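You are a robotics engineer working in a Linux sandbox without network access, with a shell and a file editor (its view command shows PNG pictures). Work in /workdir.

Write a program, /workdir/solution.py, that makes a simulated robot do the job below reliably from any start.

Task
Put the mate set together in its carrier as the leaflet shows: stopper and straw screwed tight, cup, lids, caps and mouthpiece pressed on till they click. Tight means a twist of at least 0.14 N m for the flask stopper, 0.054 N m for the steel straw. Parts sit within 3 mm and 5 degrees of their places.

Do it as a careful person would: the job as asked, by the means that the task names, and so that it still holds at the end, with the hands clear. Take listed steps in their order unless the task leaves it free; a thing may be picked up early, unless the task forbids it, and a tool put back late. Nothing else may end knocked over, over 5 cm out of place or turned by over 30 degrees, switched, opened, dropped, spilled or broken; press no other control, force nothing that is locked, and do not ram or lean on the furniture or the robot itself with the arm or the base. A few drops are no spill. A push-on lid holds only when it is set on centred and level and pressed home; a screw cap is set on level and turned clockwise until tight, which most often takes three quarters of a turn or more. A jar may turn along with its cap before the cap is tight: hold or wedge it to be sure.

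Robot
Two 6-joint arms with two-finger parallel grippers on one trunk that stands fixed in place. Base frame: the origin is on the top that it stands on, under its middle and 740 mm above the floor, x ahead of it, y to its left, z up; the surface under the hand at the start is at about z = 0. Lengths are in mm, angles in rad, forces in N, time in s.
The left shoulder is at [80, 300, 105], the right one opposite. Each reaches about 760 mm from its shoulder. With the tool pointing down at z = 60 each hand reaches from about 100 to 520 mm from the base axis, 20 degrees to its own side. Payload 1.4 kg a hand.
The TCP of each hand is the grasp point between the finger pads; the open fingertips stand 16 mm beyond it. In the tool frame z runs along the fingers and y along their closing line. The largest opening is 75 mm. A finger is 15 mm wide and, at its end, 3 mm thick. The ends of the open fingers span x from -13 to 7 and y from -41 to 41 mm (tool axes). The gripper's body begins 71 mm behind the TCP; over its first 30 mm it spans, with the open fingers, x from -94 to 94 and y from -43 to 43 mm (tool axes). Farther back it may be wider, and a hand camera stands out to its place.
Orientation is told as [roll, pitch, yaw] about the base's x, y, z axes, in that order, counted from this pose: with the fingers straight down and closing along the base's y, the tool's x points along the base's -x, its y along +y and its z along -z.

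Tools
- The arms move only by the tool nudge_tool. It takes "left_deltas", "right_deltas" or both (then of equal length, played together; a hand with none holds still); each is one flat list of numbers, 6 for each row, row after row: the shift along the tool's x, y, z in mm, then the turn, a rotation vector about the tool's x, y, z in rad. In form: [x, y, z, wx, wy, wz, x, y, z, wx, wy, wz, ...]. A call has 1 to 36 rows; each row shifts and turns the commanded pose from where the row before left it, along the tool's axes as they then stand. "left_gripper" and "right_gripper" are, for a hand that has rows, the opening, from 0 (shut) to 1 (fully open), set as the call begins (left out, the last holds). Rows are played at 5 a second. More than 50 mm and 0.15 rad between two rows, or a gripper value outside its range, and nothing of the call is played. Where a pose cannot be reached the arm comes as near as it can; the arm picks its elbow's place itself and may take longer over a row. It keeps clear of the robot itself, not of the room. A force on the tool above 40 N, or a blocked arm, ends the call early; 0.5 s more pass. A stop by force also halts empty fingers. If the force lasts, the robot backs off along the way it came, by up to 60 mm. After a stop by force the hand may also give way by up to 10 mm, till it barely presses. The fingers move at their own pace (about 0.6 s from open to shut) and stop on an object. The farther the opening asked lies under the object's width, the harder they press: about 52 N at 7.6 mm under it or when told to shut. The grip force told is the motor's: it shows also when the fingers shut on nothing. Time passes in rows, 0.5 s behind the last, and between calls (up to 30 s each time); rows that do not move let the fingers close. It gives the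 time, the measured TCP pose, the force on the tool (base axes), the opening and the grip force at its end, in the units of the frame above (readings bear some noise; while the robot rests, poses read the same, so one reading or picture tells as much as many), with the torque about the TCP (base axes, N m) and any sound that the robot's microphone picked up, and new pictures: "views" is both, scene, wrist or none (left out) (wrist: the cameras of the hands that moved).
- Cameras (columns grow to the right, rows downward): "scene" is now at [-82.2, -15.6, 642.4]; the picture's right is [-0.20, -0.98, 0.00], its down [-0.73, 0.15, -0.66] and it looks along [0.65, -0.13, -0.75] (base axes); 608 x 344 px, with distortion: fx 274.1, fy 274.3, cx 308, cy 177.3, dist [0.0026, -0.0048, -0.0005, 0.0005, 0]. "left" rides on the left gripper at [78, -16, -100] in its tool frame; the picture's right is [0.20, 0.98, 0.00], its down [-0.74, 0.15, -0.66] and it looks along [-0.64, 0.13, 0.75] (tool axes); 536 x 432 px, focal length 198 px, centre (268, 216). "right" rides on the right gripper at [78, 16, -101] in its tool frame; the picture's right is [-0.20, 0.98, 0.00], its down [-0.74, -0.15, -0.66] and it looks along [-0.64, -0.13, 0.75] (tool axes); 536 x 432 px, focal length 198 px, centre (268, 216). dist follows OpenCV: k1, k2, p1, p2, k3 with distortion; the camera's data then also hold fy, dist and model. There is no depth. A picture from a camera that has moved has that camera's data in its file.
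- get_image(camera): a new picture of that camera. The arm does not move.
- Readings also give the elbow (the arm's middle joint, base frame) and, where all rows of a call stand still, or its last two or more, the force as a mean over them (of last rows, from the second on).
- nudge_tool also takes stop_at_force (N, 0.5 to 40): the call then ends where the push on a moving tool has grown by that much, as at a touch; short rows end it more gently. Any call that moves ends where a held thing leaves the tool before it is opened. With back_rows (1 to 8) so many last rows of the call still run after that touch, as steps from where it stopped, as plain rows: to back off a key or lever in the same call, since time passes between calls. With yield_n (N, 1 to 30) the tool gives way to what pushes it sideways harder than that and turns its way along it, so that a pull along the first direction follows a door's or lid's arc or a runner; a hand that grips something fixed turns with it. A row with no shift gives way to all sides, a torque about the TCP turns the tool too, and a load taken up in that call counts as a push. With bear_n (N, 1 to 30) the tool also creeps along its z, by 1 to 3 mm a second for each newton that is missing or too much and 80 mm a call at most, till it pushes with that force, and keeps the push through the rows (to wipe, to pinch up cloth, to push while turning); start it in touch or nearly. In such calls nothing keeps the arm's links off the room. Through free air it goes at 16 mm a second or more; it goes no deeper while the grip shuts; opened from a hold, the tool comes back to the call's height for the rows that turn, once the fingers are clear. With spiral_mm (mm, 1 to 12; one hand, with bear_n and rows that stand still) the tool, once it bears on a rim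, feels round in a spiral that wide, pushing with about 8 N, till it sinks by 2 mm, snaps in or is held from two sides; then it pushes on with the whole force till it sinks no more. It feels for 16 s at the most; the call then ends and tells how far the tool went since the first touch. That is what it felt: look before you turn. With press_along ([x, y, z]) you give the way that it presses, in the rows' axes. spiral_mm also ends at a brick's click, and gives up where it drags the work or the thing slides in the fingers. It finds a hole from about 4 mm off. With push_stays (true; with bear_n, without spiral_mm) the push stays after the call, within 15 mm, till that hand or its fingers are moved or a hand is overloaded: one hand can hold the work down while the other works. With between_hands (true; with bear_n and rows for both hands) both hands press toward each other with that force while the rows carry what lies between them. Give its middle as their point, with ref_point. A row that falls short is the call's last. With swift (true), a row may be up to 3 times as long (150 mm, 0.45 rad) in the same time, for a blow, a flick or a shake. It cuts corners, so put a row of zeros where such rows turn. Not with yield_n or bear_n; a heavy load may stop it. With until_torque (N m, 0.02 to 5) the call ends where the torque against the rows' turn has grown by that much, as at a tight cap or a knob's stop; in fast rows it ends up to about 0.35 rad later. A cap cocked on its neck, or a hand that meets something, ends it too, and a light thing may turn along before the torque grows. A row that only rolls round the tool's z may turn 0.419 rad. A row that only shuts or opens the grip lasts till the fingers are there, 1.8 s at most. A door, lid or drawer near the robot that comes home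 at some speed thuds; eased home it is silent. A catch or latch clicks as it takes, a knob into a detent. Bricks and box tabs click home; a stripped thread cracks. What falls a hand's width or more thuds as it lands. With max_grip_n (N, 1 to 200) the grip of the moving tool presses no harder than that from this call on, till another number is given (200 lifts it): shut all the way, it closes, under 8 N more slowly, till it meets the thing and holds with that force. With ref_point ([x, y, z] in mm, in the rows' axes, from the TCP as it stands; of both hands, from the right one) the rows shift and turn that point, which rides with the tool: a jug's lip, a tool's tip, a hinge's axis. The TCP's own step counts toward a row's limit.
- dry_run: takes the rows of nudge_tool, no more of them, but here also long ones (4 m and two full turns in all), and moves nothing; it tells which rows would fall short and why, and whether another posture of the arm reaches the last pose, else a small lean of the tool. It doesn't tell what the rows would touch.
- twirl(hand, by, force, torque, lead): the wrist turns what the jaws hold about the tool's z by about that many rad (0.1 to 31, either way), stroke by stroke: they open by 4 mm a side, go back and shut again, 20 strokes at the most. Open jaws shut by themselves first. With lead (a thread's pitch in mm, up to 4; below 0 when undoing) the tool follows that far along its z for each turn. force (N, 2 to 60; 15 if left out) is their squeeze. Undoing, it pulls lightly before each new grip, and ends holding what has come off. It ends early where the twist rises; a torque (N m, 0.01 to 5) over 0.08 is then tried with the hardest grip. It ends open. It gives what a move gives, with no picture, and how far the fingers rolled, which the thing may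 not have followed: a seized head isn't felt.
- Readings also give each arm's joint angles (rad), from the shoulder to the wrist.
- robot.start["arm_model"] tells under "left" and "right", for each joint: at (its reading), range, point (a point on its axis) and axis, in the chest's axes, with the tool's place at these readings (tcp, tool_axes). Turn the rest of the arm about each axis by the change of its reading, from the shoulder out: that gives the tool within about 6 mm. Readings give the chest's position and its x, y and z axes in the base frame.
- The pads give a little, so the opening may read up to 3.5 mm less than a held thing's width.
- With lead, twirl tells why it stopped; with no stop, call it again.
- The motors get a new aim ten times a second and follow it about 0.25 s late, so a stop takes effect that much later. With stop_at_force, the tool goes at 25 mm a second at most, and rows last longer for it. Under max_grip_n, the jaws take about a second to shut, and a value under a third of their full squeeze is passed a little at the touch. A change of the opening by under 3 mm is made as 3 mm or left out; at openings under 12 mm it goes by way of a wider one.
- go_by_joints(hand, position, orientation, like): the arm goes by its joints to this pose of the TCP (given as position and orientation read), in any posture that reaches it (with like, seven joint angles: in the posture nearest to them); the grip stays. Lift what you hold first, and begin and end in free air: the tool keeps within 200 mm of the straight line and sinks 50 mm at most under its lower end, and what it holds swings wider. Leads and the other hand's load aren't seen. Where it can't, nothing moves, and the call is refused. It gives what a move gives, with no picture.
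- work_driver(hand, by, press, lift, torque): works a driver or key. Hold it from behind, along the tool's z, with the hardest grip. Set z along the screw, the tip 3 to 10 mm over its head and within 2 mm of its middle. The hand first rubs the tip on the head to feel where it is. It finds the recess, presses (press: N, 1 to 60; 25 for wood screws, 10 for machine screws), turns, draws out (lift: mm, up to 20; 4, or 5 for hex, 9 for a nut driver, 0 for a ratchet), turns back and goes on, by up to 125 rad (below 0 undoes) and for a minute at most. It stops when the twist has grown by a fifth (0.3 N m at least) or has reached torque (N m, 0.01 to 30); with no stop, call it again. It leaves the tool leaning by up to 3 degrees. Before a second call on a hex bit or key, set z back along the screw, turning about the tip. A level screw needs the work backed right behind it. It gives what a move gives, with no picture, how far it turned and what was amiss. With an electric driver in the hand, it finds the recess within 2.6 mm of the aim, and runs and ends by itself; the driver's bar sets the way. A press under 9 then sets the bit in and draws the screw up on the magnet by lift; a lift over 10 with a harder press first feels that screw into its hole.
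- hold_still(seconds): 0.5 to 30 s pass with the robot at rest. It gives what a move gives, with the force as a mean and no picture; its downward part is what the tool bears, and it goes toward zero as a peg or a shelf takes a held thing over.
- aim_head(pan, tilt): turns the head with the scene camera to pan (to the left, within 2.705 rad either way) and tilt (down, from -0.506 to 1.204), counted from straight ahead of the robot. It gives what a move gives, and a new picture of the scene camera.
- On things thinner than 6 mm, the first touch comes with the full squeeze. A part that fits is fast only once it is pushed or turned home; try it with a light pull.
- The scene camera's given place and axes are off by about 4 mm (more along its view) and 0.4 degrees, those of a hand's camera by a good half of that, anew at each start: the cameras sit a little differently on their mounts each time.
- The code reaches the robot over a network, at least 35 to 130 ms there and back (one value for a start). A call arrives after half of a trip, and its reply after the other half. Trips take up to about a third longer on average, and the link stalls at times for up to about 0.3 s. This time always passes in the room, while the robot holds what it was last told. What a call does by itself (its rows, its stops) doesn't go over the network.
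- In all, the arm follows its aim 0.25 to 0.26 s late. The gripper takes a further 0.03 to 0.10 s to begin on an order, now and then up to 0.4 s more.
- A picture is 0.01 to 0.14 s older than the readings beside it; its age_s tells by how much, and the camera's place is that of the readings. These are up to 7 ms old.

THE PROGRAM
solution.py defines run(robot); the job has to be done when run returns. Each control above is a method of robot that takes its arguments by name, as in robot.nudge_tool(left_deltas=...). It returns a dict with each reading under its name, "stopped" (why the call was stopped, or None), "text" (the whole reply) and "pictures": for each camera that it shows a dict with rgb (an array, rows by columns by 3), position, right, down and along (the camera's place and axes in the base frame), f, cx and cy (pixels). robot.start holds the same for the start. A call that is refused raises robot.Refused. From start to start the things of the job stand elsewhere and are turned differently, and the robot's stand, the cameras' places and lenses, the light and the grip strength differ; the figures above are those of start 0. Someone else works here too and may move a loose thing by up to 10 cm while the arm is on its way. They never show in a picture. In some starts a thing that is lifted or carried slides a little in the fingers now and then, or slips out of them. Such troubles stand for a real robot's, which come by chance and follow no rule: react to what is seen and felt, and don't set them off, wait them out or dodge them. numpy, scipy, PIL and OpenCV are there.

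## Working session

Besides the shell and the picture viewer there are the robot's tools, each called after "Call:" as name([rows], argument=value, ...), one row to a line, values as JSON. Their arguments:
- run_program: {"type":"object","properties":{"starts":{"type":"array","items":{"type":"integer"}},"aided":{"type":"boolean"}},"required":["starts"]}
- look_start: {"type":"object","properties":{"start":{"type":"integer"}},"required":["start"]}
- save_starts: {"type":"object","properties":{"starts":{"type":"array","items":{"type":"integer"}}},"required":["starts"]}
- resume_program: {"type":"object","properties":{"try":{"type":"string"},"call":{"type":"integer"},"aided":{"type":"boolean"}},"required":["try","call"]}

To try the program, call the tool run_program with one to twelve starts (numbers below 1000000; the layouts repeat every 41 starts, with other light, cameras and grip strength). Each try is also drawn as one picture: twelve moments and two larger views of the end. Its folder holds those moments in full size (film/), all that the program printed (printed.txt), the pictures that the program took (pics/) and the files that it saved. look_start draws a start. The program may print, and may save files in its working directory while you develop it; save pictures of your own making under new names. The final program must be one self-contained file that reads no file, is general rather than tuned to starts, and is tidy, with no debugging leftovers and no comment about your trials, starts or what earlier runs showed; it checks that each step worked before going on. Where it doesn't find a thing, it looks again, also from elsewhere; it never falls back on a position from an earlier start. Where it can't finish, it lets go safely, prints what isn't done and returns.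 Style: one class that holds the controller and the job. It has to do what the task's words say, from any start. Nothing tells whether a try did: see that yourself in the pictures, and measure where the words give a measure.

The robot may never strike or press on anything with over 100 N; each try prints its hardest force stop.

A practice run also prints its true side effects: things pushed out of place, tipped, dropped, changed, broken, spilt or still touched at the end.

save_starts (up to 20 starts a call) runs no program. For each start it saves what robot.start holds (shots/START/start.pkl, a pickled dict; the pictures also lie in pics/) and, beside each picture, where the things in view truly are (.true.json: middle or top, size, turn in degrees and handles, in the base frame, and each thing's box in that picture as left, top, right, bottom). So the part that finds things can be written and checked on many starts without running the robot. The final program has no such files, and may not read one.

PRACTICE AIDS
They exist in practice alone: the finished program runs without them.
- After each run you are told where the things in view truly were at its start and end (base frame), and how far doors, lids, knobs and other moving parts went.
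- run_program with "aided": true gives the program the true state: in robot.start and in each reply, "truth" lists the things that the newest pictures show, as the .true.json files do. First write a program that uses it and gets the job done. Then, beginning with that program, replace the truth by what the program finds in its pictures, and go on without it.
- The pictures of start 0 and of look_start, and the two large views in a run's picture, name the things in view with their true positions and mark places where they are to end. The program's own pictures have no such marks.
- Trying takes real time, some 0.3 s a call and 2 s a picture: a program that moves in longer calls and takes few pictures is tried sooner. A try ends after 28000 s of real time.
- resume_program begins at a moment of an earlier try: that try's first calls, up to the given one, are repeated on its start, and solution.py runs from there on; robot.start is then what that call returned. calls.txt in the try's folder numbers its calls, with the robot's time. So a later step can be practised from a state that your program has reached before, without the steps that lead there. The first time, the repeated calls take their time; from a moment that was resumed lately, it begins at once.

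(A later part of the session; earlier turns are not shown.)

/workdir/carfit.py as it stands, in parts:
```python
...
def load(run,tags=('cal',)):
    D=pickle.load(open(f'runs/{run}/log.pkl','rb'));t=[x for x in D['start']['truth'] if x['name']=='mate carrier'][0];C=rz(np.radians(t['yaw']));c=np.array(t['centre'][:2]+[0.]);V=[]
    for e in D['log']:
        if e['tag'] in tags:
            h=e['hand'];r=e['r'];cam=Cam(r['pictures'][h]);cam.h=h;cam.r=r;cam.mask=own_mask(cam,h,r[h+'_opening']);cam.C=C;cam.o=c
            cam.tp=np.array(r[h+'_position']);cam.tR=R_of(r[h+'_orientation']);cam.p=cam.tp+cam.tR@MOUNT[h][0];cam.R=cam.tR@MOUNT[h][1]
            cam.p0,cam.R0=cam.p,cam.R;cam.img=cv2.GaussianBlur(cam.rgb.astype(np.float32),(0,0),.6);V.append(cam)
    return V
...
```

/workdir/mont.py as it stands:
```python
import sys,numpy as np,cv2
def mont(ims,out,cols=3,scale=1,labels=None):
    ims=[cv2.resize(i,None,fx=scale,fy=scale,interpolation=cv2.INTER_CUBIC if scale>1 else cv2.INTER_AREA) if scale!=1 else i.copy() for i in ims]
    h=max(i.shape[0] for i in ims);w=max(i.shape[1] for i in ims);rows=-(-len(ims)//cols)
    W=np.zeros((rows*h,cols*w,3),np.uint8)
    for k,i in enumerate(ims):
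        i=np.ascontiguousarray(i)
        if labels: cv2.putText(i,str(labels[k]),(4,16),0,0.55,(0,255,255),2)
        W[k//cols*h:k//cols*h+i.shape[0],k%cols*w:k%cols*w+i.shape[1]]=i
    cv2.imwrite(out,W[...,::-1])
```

View /workdir/v/a1.png

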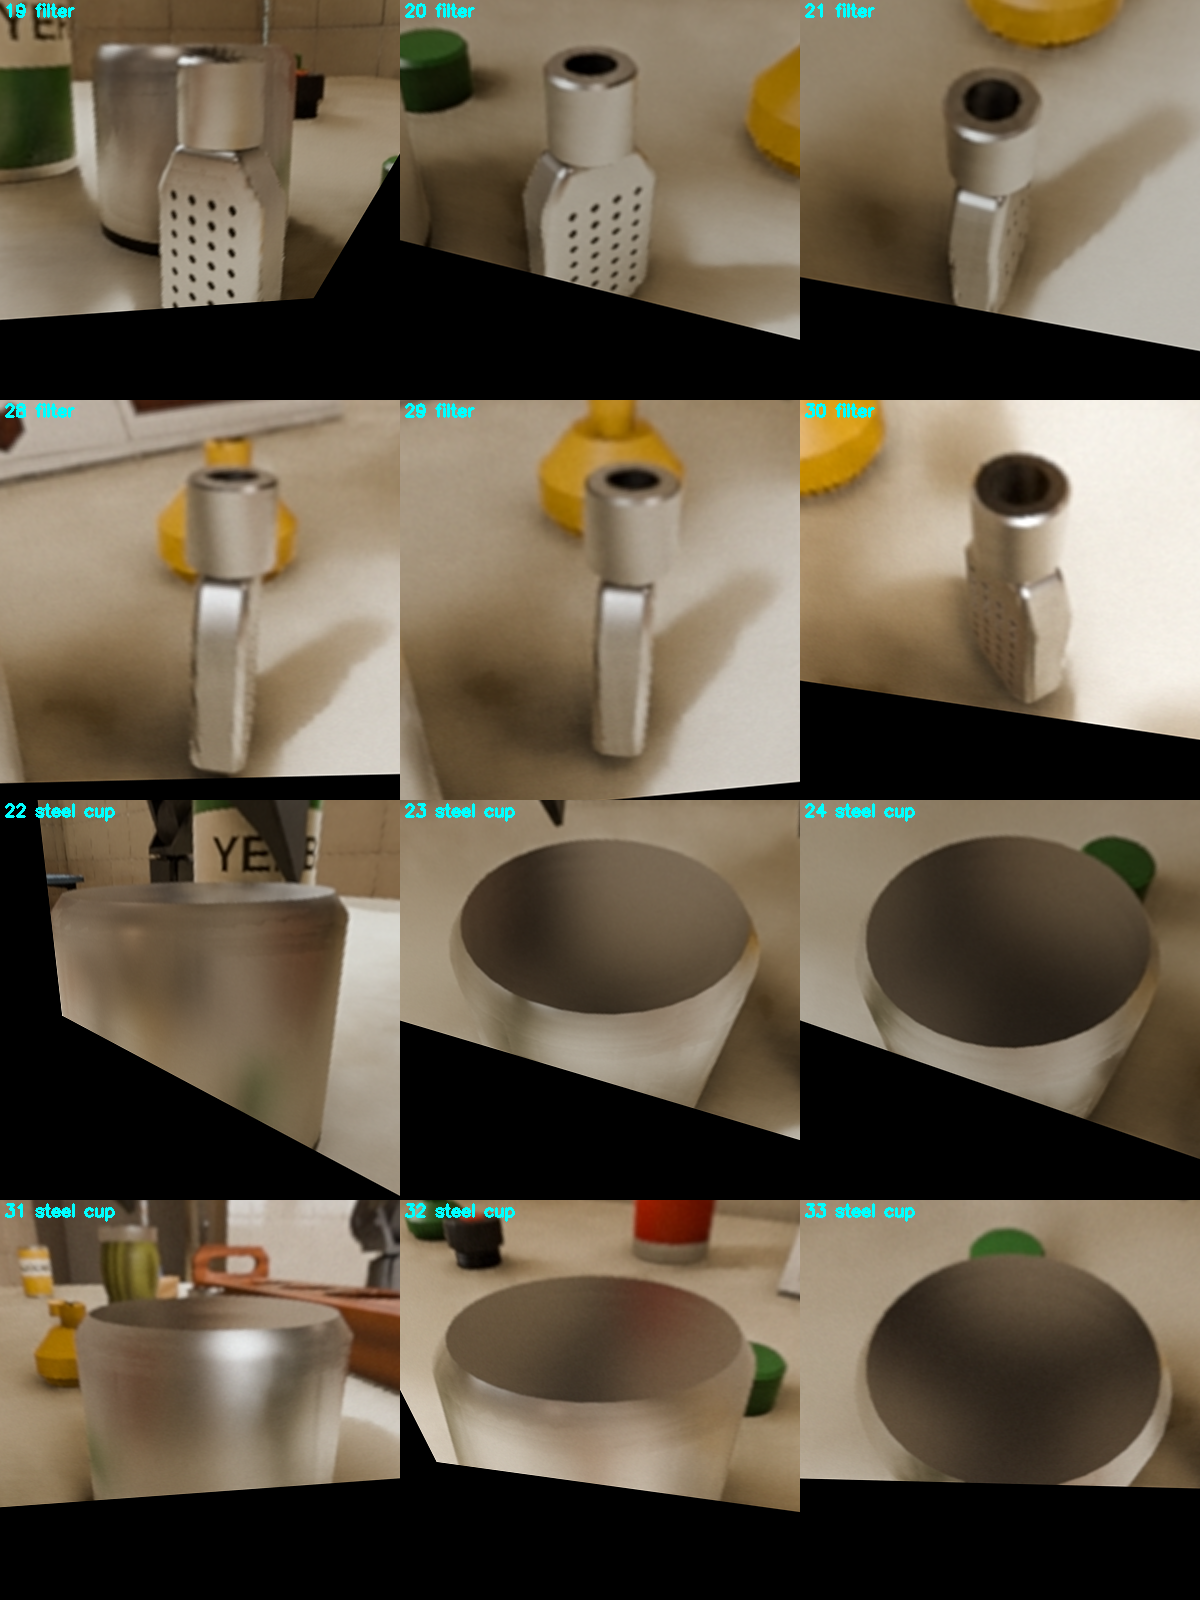

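View /workdir/v/a2.png

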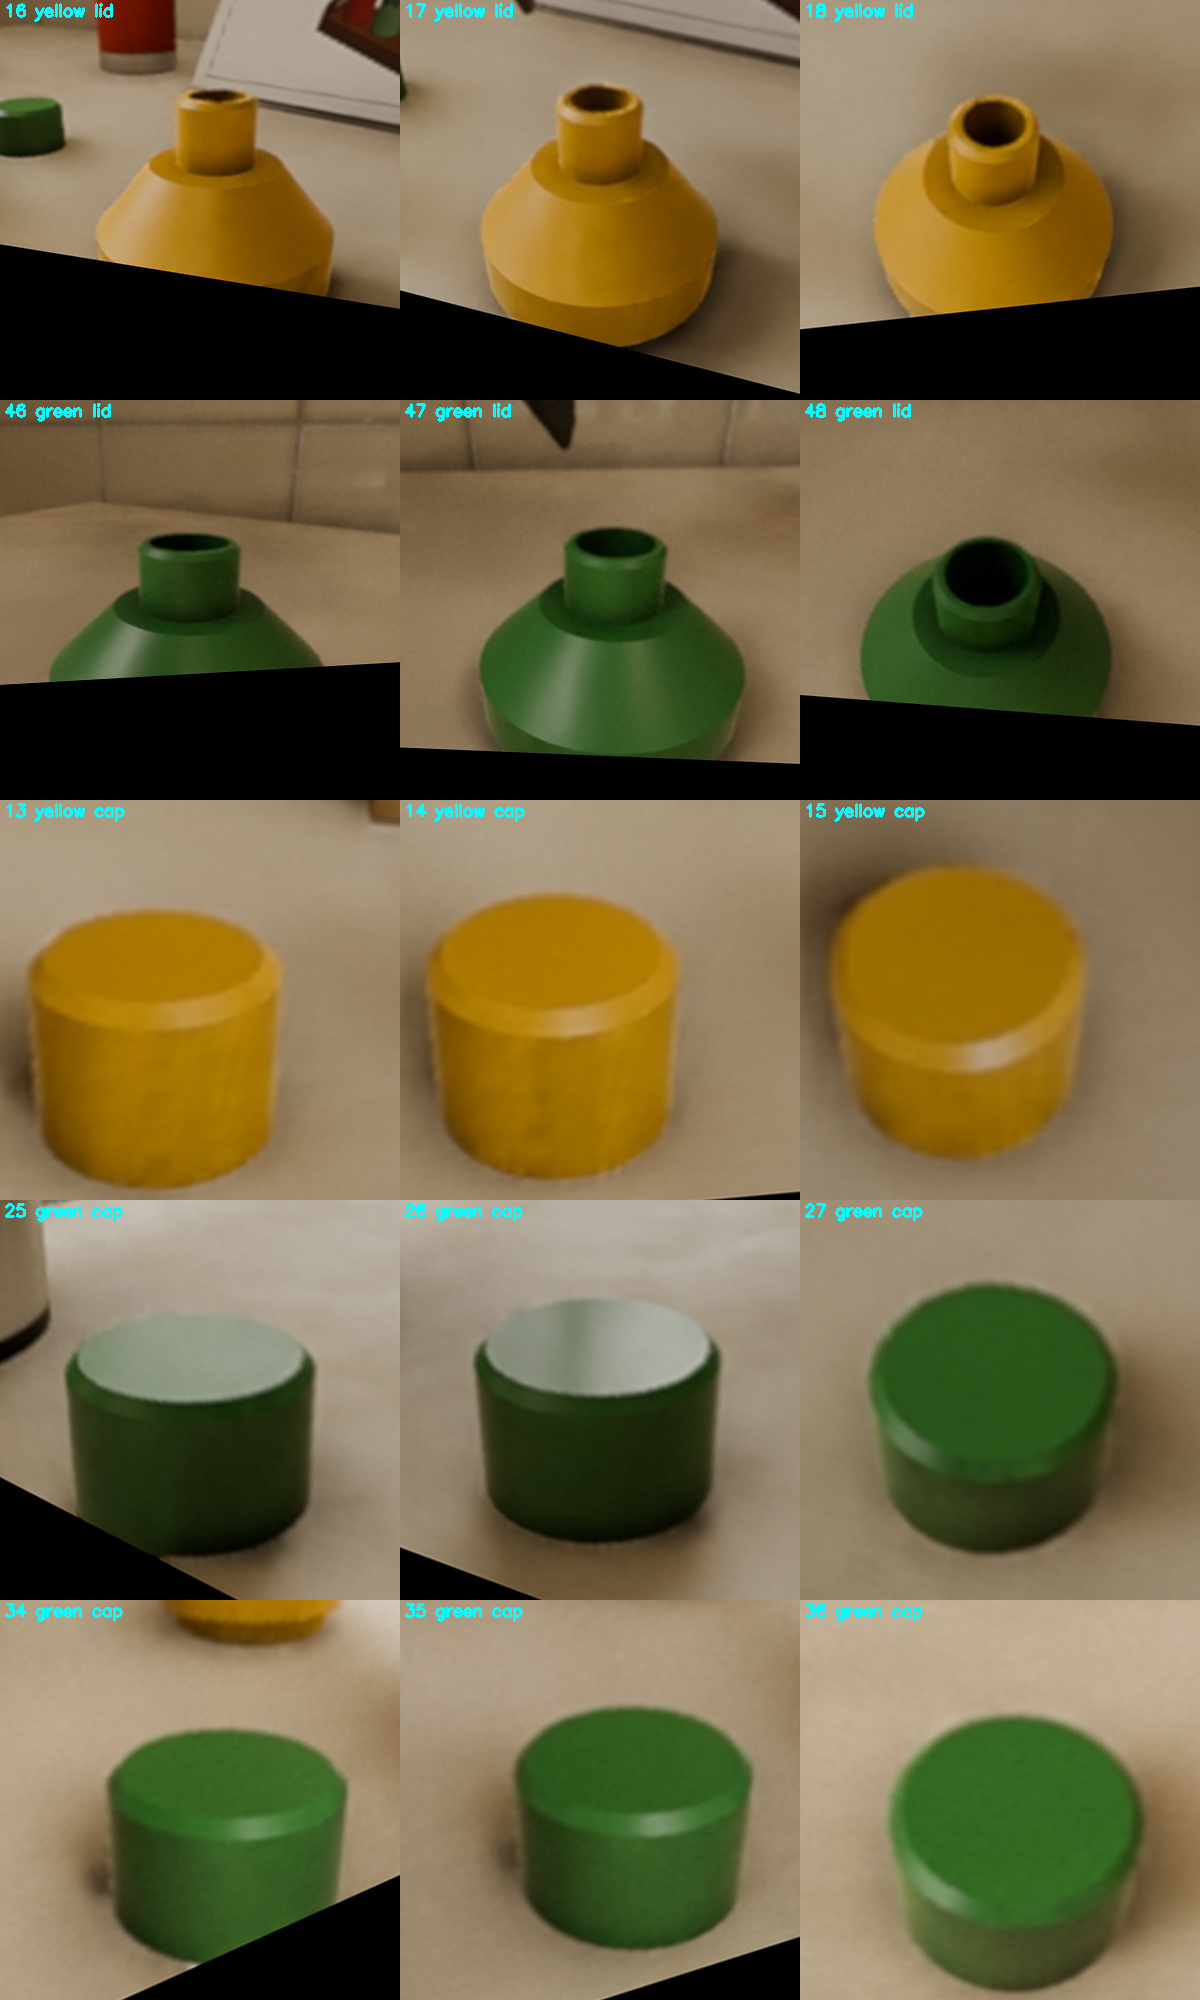

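View /workdir/v/a3.png

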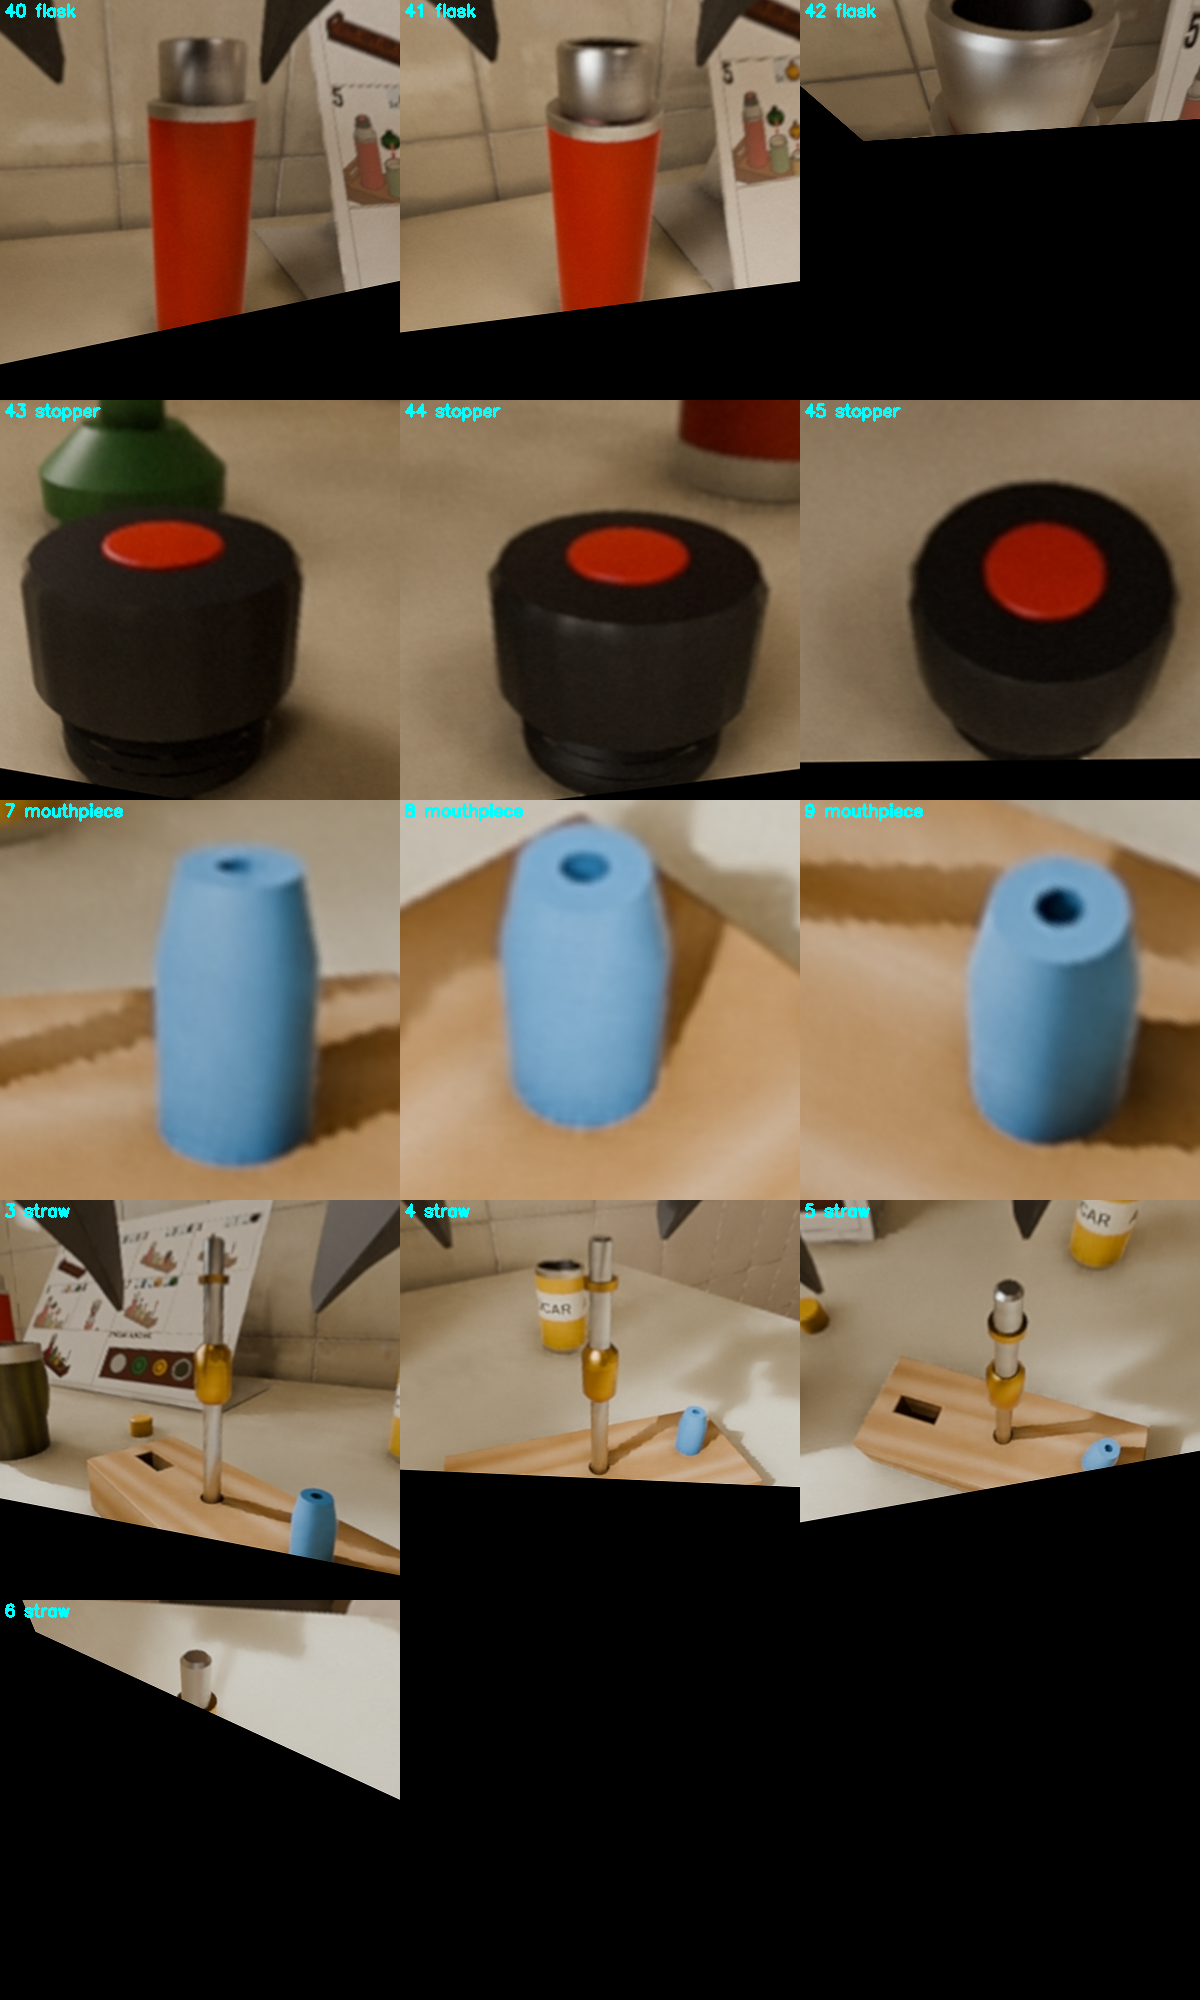

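```bash
cd /workdir; sed -n 1,45p carfit.py; python - <<'E'
import pickle,numpy as np
from mont import mont
D=pickle.load(open('runs/005_start0/log.pkl','rb'))
L=D['log'] if isinstance(D,dict) else D
print(len(L),[ (e['tag'] if isinstance(e,dict) else e[0]) for e in L])
D=pickle.load(open('runs/006_start0/log.pkl','rb'))
ims=[e['r']['pictures'][e['hand']]['rgb'][::-1,::-1] for e in D['log'] if e['tag']=='cal']
mont([ims[i] for i in (3,14,30,40)],'v/a.png',2,1.5)
E
```

```text
import pickle,sys
from vis import *
from mont import *
from scipy.optimize import least_squares
np.set_printoptions(precision=2,suppress=True,linewidth=200)
# L W H t top ch  x1..x4  r1..r4  sx sl sw
G0=np.array([182,48,36,11,74,12.5,-125,-46,24.5,93,30,28,23,25.5,149.5,7.5,12.])
def carrier(g):
    L,W,H,t,Z,c=g[:6];E=[]
    for s in(1,-1):
        E+=[seg([-L+t,s*W,H],[L-t,s*W,H],40),seg([-L,s*W,0],[L,s*W,0],30),seg([s*L,-W,0],[s*L,W,0],10)]
        for x,z0 in((s*L,0),(s*(L-t),H)):
            E+=[seg([x,-W+c,Z],[x,W-c,Z],10)]
            for u in(1,-1): E+=[seg([x,u*W,z0],[x,u*W,Z-c],6),seg([x,u*W,Z-c],[x,u*(W-c),Z],3)]
        E+=[seg([g[14]+s*g[15],-g[16]+2,H],[g[14]+s*g[15],g[16]-2,H],6),seg([g[14]-g[15]+2,s*g[16],H],[g[14]+g[15]-2,s*g[16],H],2)]
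    for x,r in zip(g[6:10],g[10:14]): E+=[ring([x,0,H],r,32)]
    return np.concatenate([e[0] for e in E]),np.concatenate([e[1] for e in E])
def boxes(g,m=1):
    L,W,H,t,Z,c=g[:6]
    B=[([-L+m,-W+m,m],[L-m,W-m,H-m])]
    for a,b in((-L+m,-L+t-m),(L-t+m,L-m)): B+=[([a,-W+m,m],[b,W-m,Z-c-m]),([a,-W+c+m,m],[b,W-c-m,Z-m])]
    return B
def load(run,tags=('cal',)):
    D=pickle.load(open(f'runs/{run}/log.pkl','rb'));t=[x for x in D['start']['truth'] if x['name']=='mate carrier'][0];C=rz(np.radians(t['yaw']));c=np.array(t['centre'][:2]+[0.]);V=[]
    for e in D['log']:
        if e['tag'] in tags:
            h=e['hand'];r=e['r'];cam=Cam(r['pictures'][h]);cam.h=h;cam.r=r;cam.mask=own_mask(cam,h,r[h+'_opening']);cam.C=C;cam.o=c
            cam.tp=np.array(r[h+'_position']);cam.tR=R_of(r[h+'_orientation']);cam.p=cam.tp+cam.tR@MOUNT[h][0];cam.R=cam.tR@MOUNT[h][1]
            cam.p0,cam.R0=cam.p,cam.R;cam.img=cv2.GaussianBlur(cam.rgb.astype(np.float32),(0,0),.6);V.append(cam)
    return V
def coarse(cam,g):
    I=cam.img+8;red=np.log(I[...,0]/I[...,1]);m=np.clip((red-.3)/.15,0,1)-.5;m[cam.mask>0]=0;m=cv2.GaussianBlur(m,(0,0),1.5)[::2,::2]
    hulls=[box(*b)@cam.C.T+cam.o for b in boxes(g,0)]
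    def cost(x):
        R=rotv(x[:3]/200)@cam.R;M=np.zeros(m.shape,np.uint8)
        for X in hulls:
            X=X[(X-cam.p)@R[:,2]>-1e9];cv2.fillConvexPoly(M,cv2.convexHull(np.round(np.clip(cam.proj(X,cam.p+x[3:],R),-3000,3000)*8).astype(np.int32)),1,shift=4)
        return -(m*M).sum()+.02*(x**2).sum()
    from scipy.optimize import minimize
    x=minimize(cost,np.zeros(6),method='Powell',options=dict(xtol=.05,direc=np.eye(6)*5)).x;cam.R=rotv(x[:3]/200)@cam.R;cam.p=cam.p+x[3:]
def match(cam,g,reach):
    X,T=carrier(g);o=(cam.p-cam.o)@cam.C;ok=~np.any([hits_box(o,X,*b) for b in boxes(g)],0)
    X=X@cam.C.T+cam.o;uv=cam.proj(X);t=unit(cam.proj(X+T@cam.C.T*.1)-uv+1e-9);n=t[:,::-1]*[1,-1]
    ok&=(uv>4).all(1)&(uv<[531,427]).all(1)&((X-cam.p)@cam.R[:,2]>20);i=np.flatnonzero(ok);i=i[cam.mask[uv[i,1].astype(int),uv[i,0].astype(int)]==0]
    s,w=edge_search(cam.img,uv[i],n[i],reach);cam.m=(i,uv[i]+s[:,None]*n[i],n[i],np.clip(w/15,0,1))
16 ['a', 'l1', 'l2', 'l3', 'l4', 'l5', 'l6', 'l7', 'l8', 'c1', 'c2', 'c3', 'c4', 'c5', 'h1', 'h2']
```

View /workdir/v/a.png

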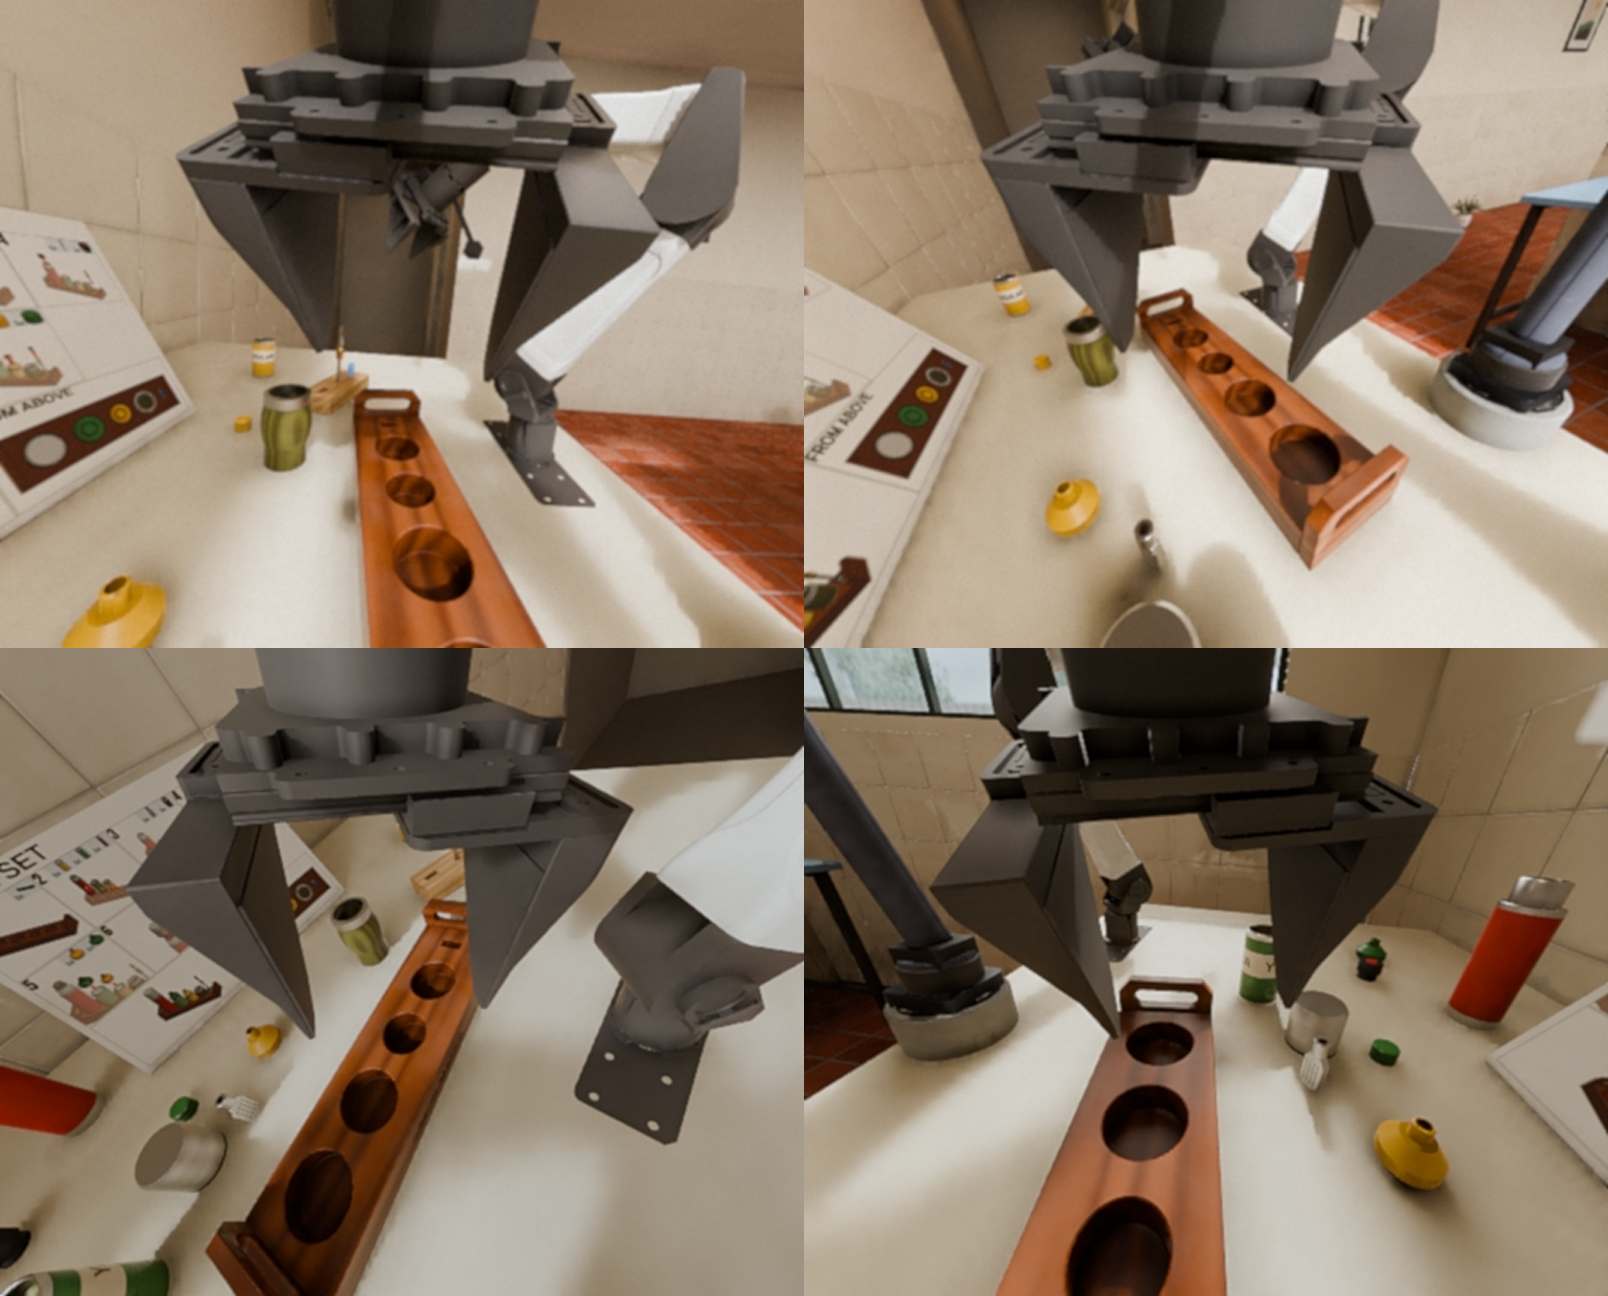

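```bash
cd /workdir; python - <<'E'
import pickle,numpy as np
from mont import mont
ims=[]
for s in range(1,19):
    D=pickle.load(open(f'shots/{s}/start.pkl','rb'));ims.append(D['pictures']['scene']['rgb'])
mont(ims,'v/a.png',3,1,list(range(1,19)))
print({k:(v if k!='rgb' else 0) for k,v in D['pictures']['scene'].items()}, D.keys())
E
```

```text
{'position': array([-89.5,  11.8, 632.1]), 'right': array([ 0.1644, -0.9864,  0.    ]), 'down': array([-0.8201, -0.1367, -0.5557]), 'along': array([ 0.5481,  0.0913, -0.8314]), 'f': 256.9, 'cx': 308.0, 'cy': 177.3, 'fy': 257.1, 'dist': array([ 0.0026, -0.0048, -0.0005,  0.0005,  0.    ]), 'model': 'radial', 'age_s': 0.057, 'rgb': 0} dict_keys(['stopped', 'text', 't', 'left_position', 'left_orientation', 'left_ft_force', 'left_wrist_torque', 'left_opening', 'left_gripper_force', 'left_joint angles', 'left_elbow', 'right_position', 'right_orientation', 'right_ft_force', 'right_wrist_torque', 'right_opening', 'right_gripper_force', 'right_joint angles', 'right_elbow', 'chest position', 'chest axes', 'head pan, tilt', 'pictures', 'arm_model'])
```

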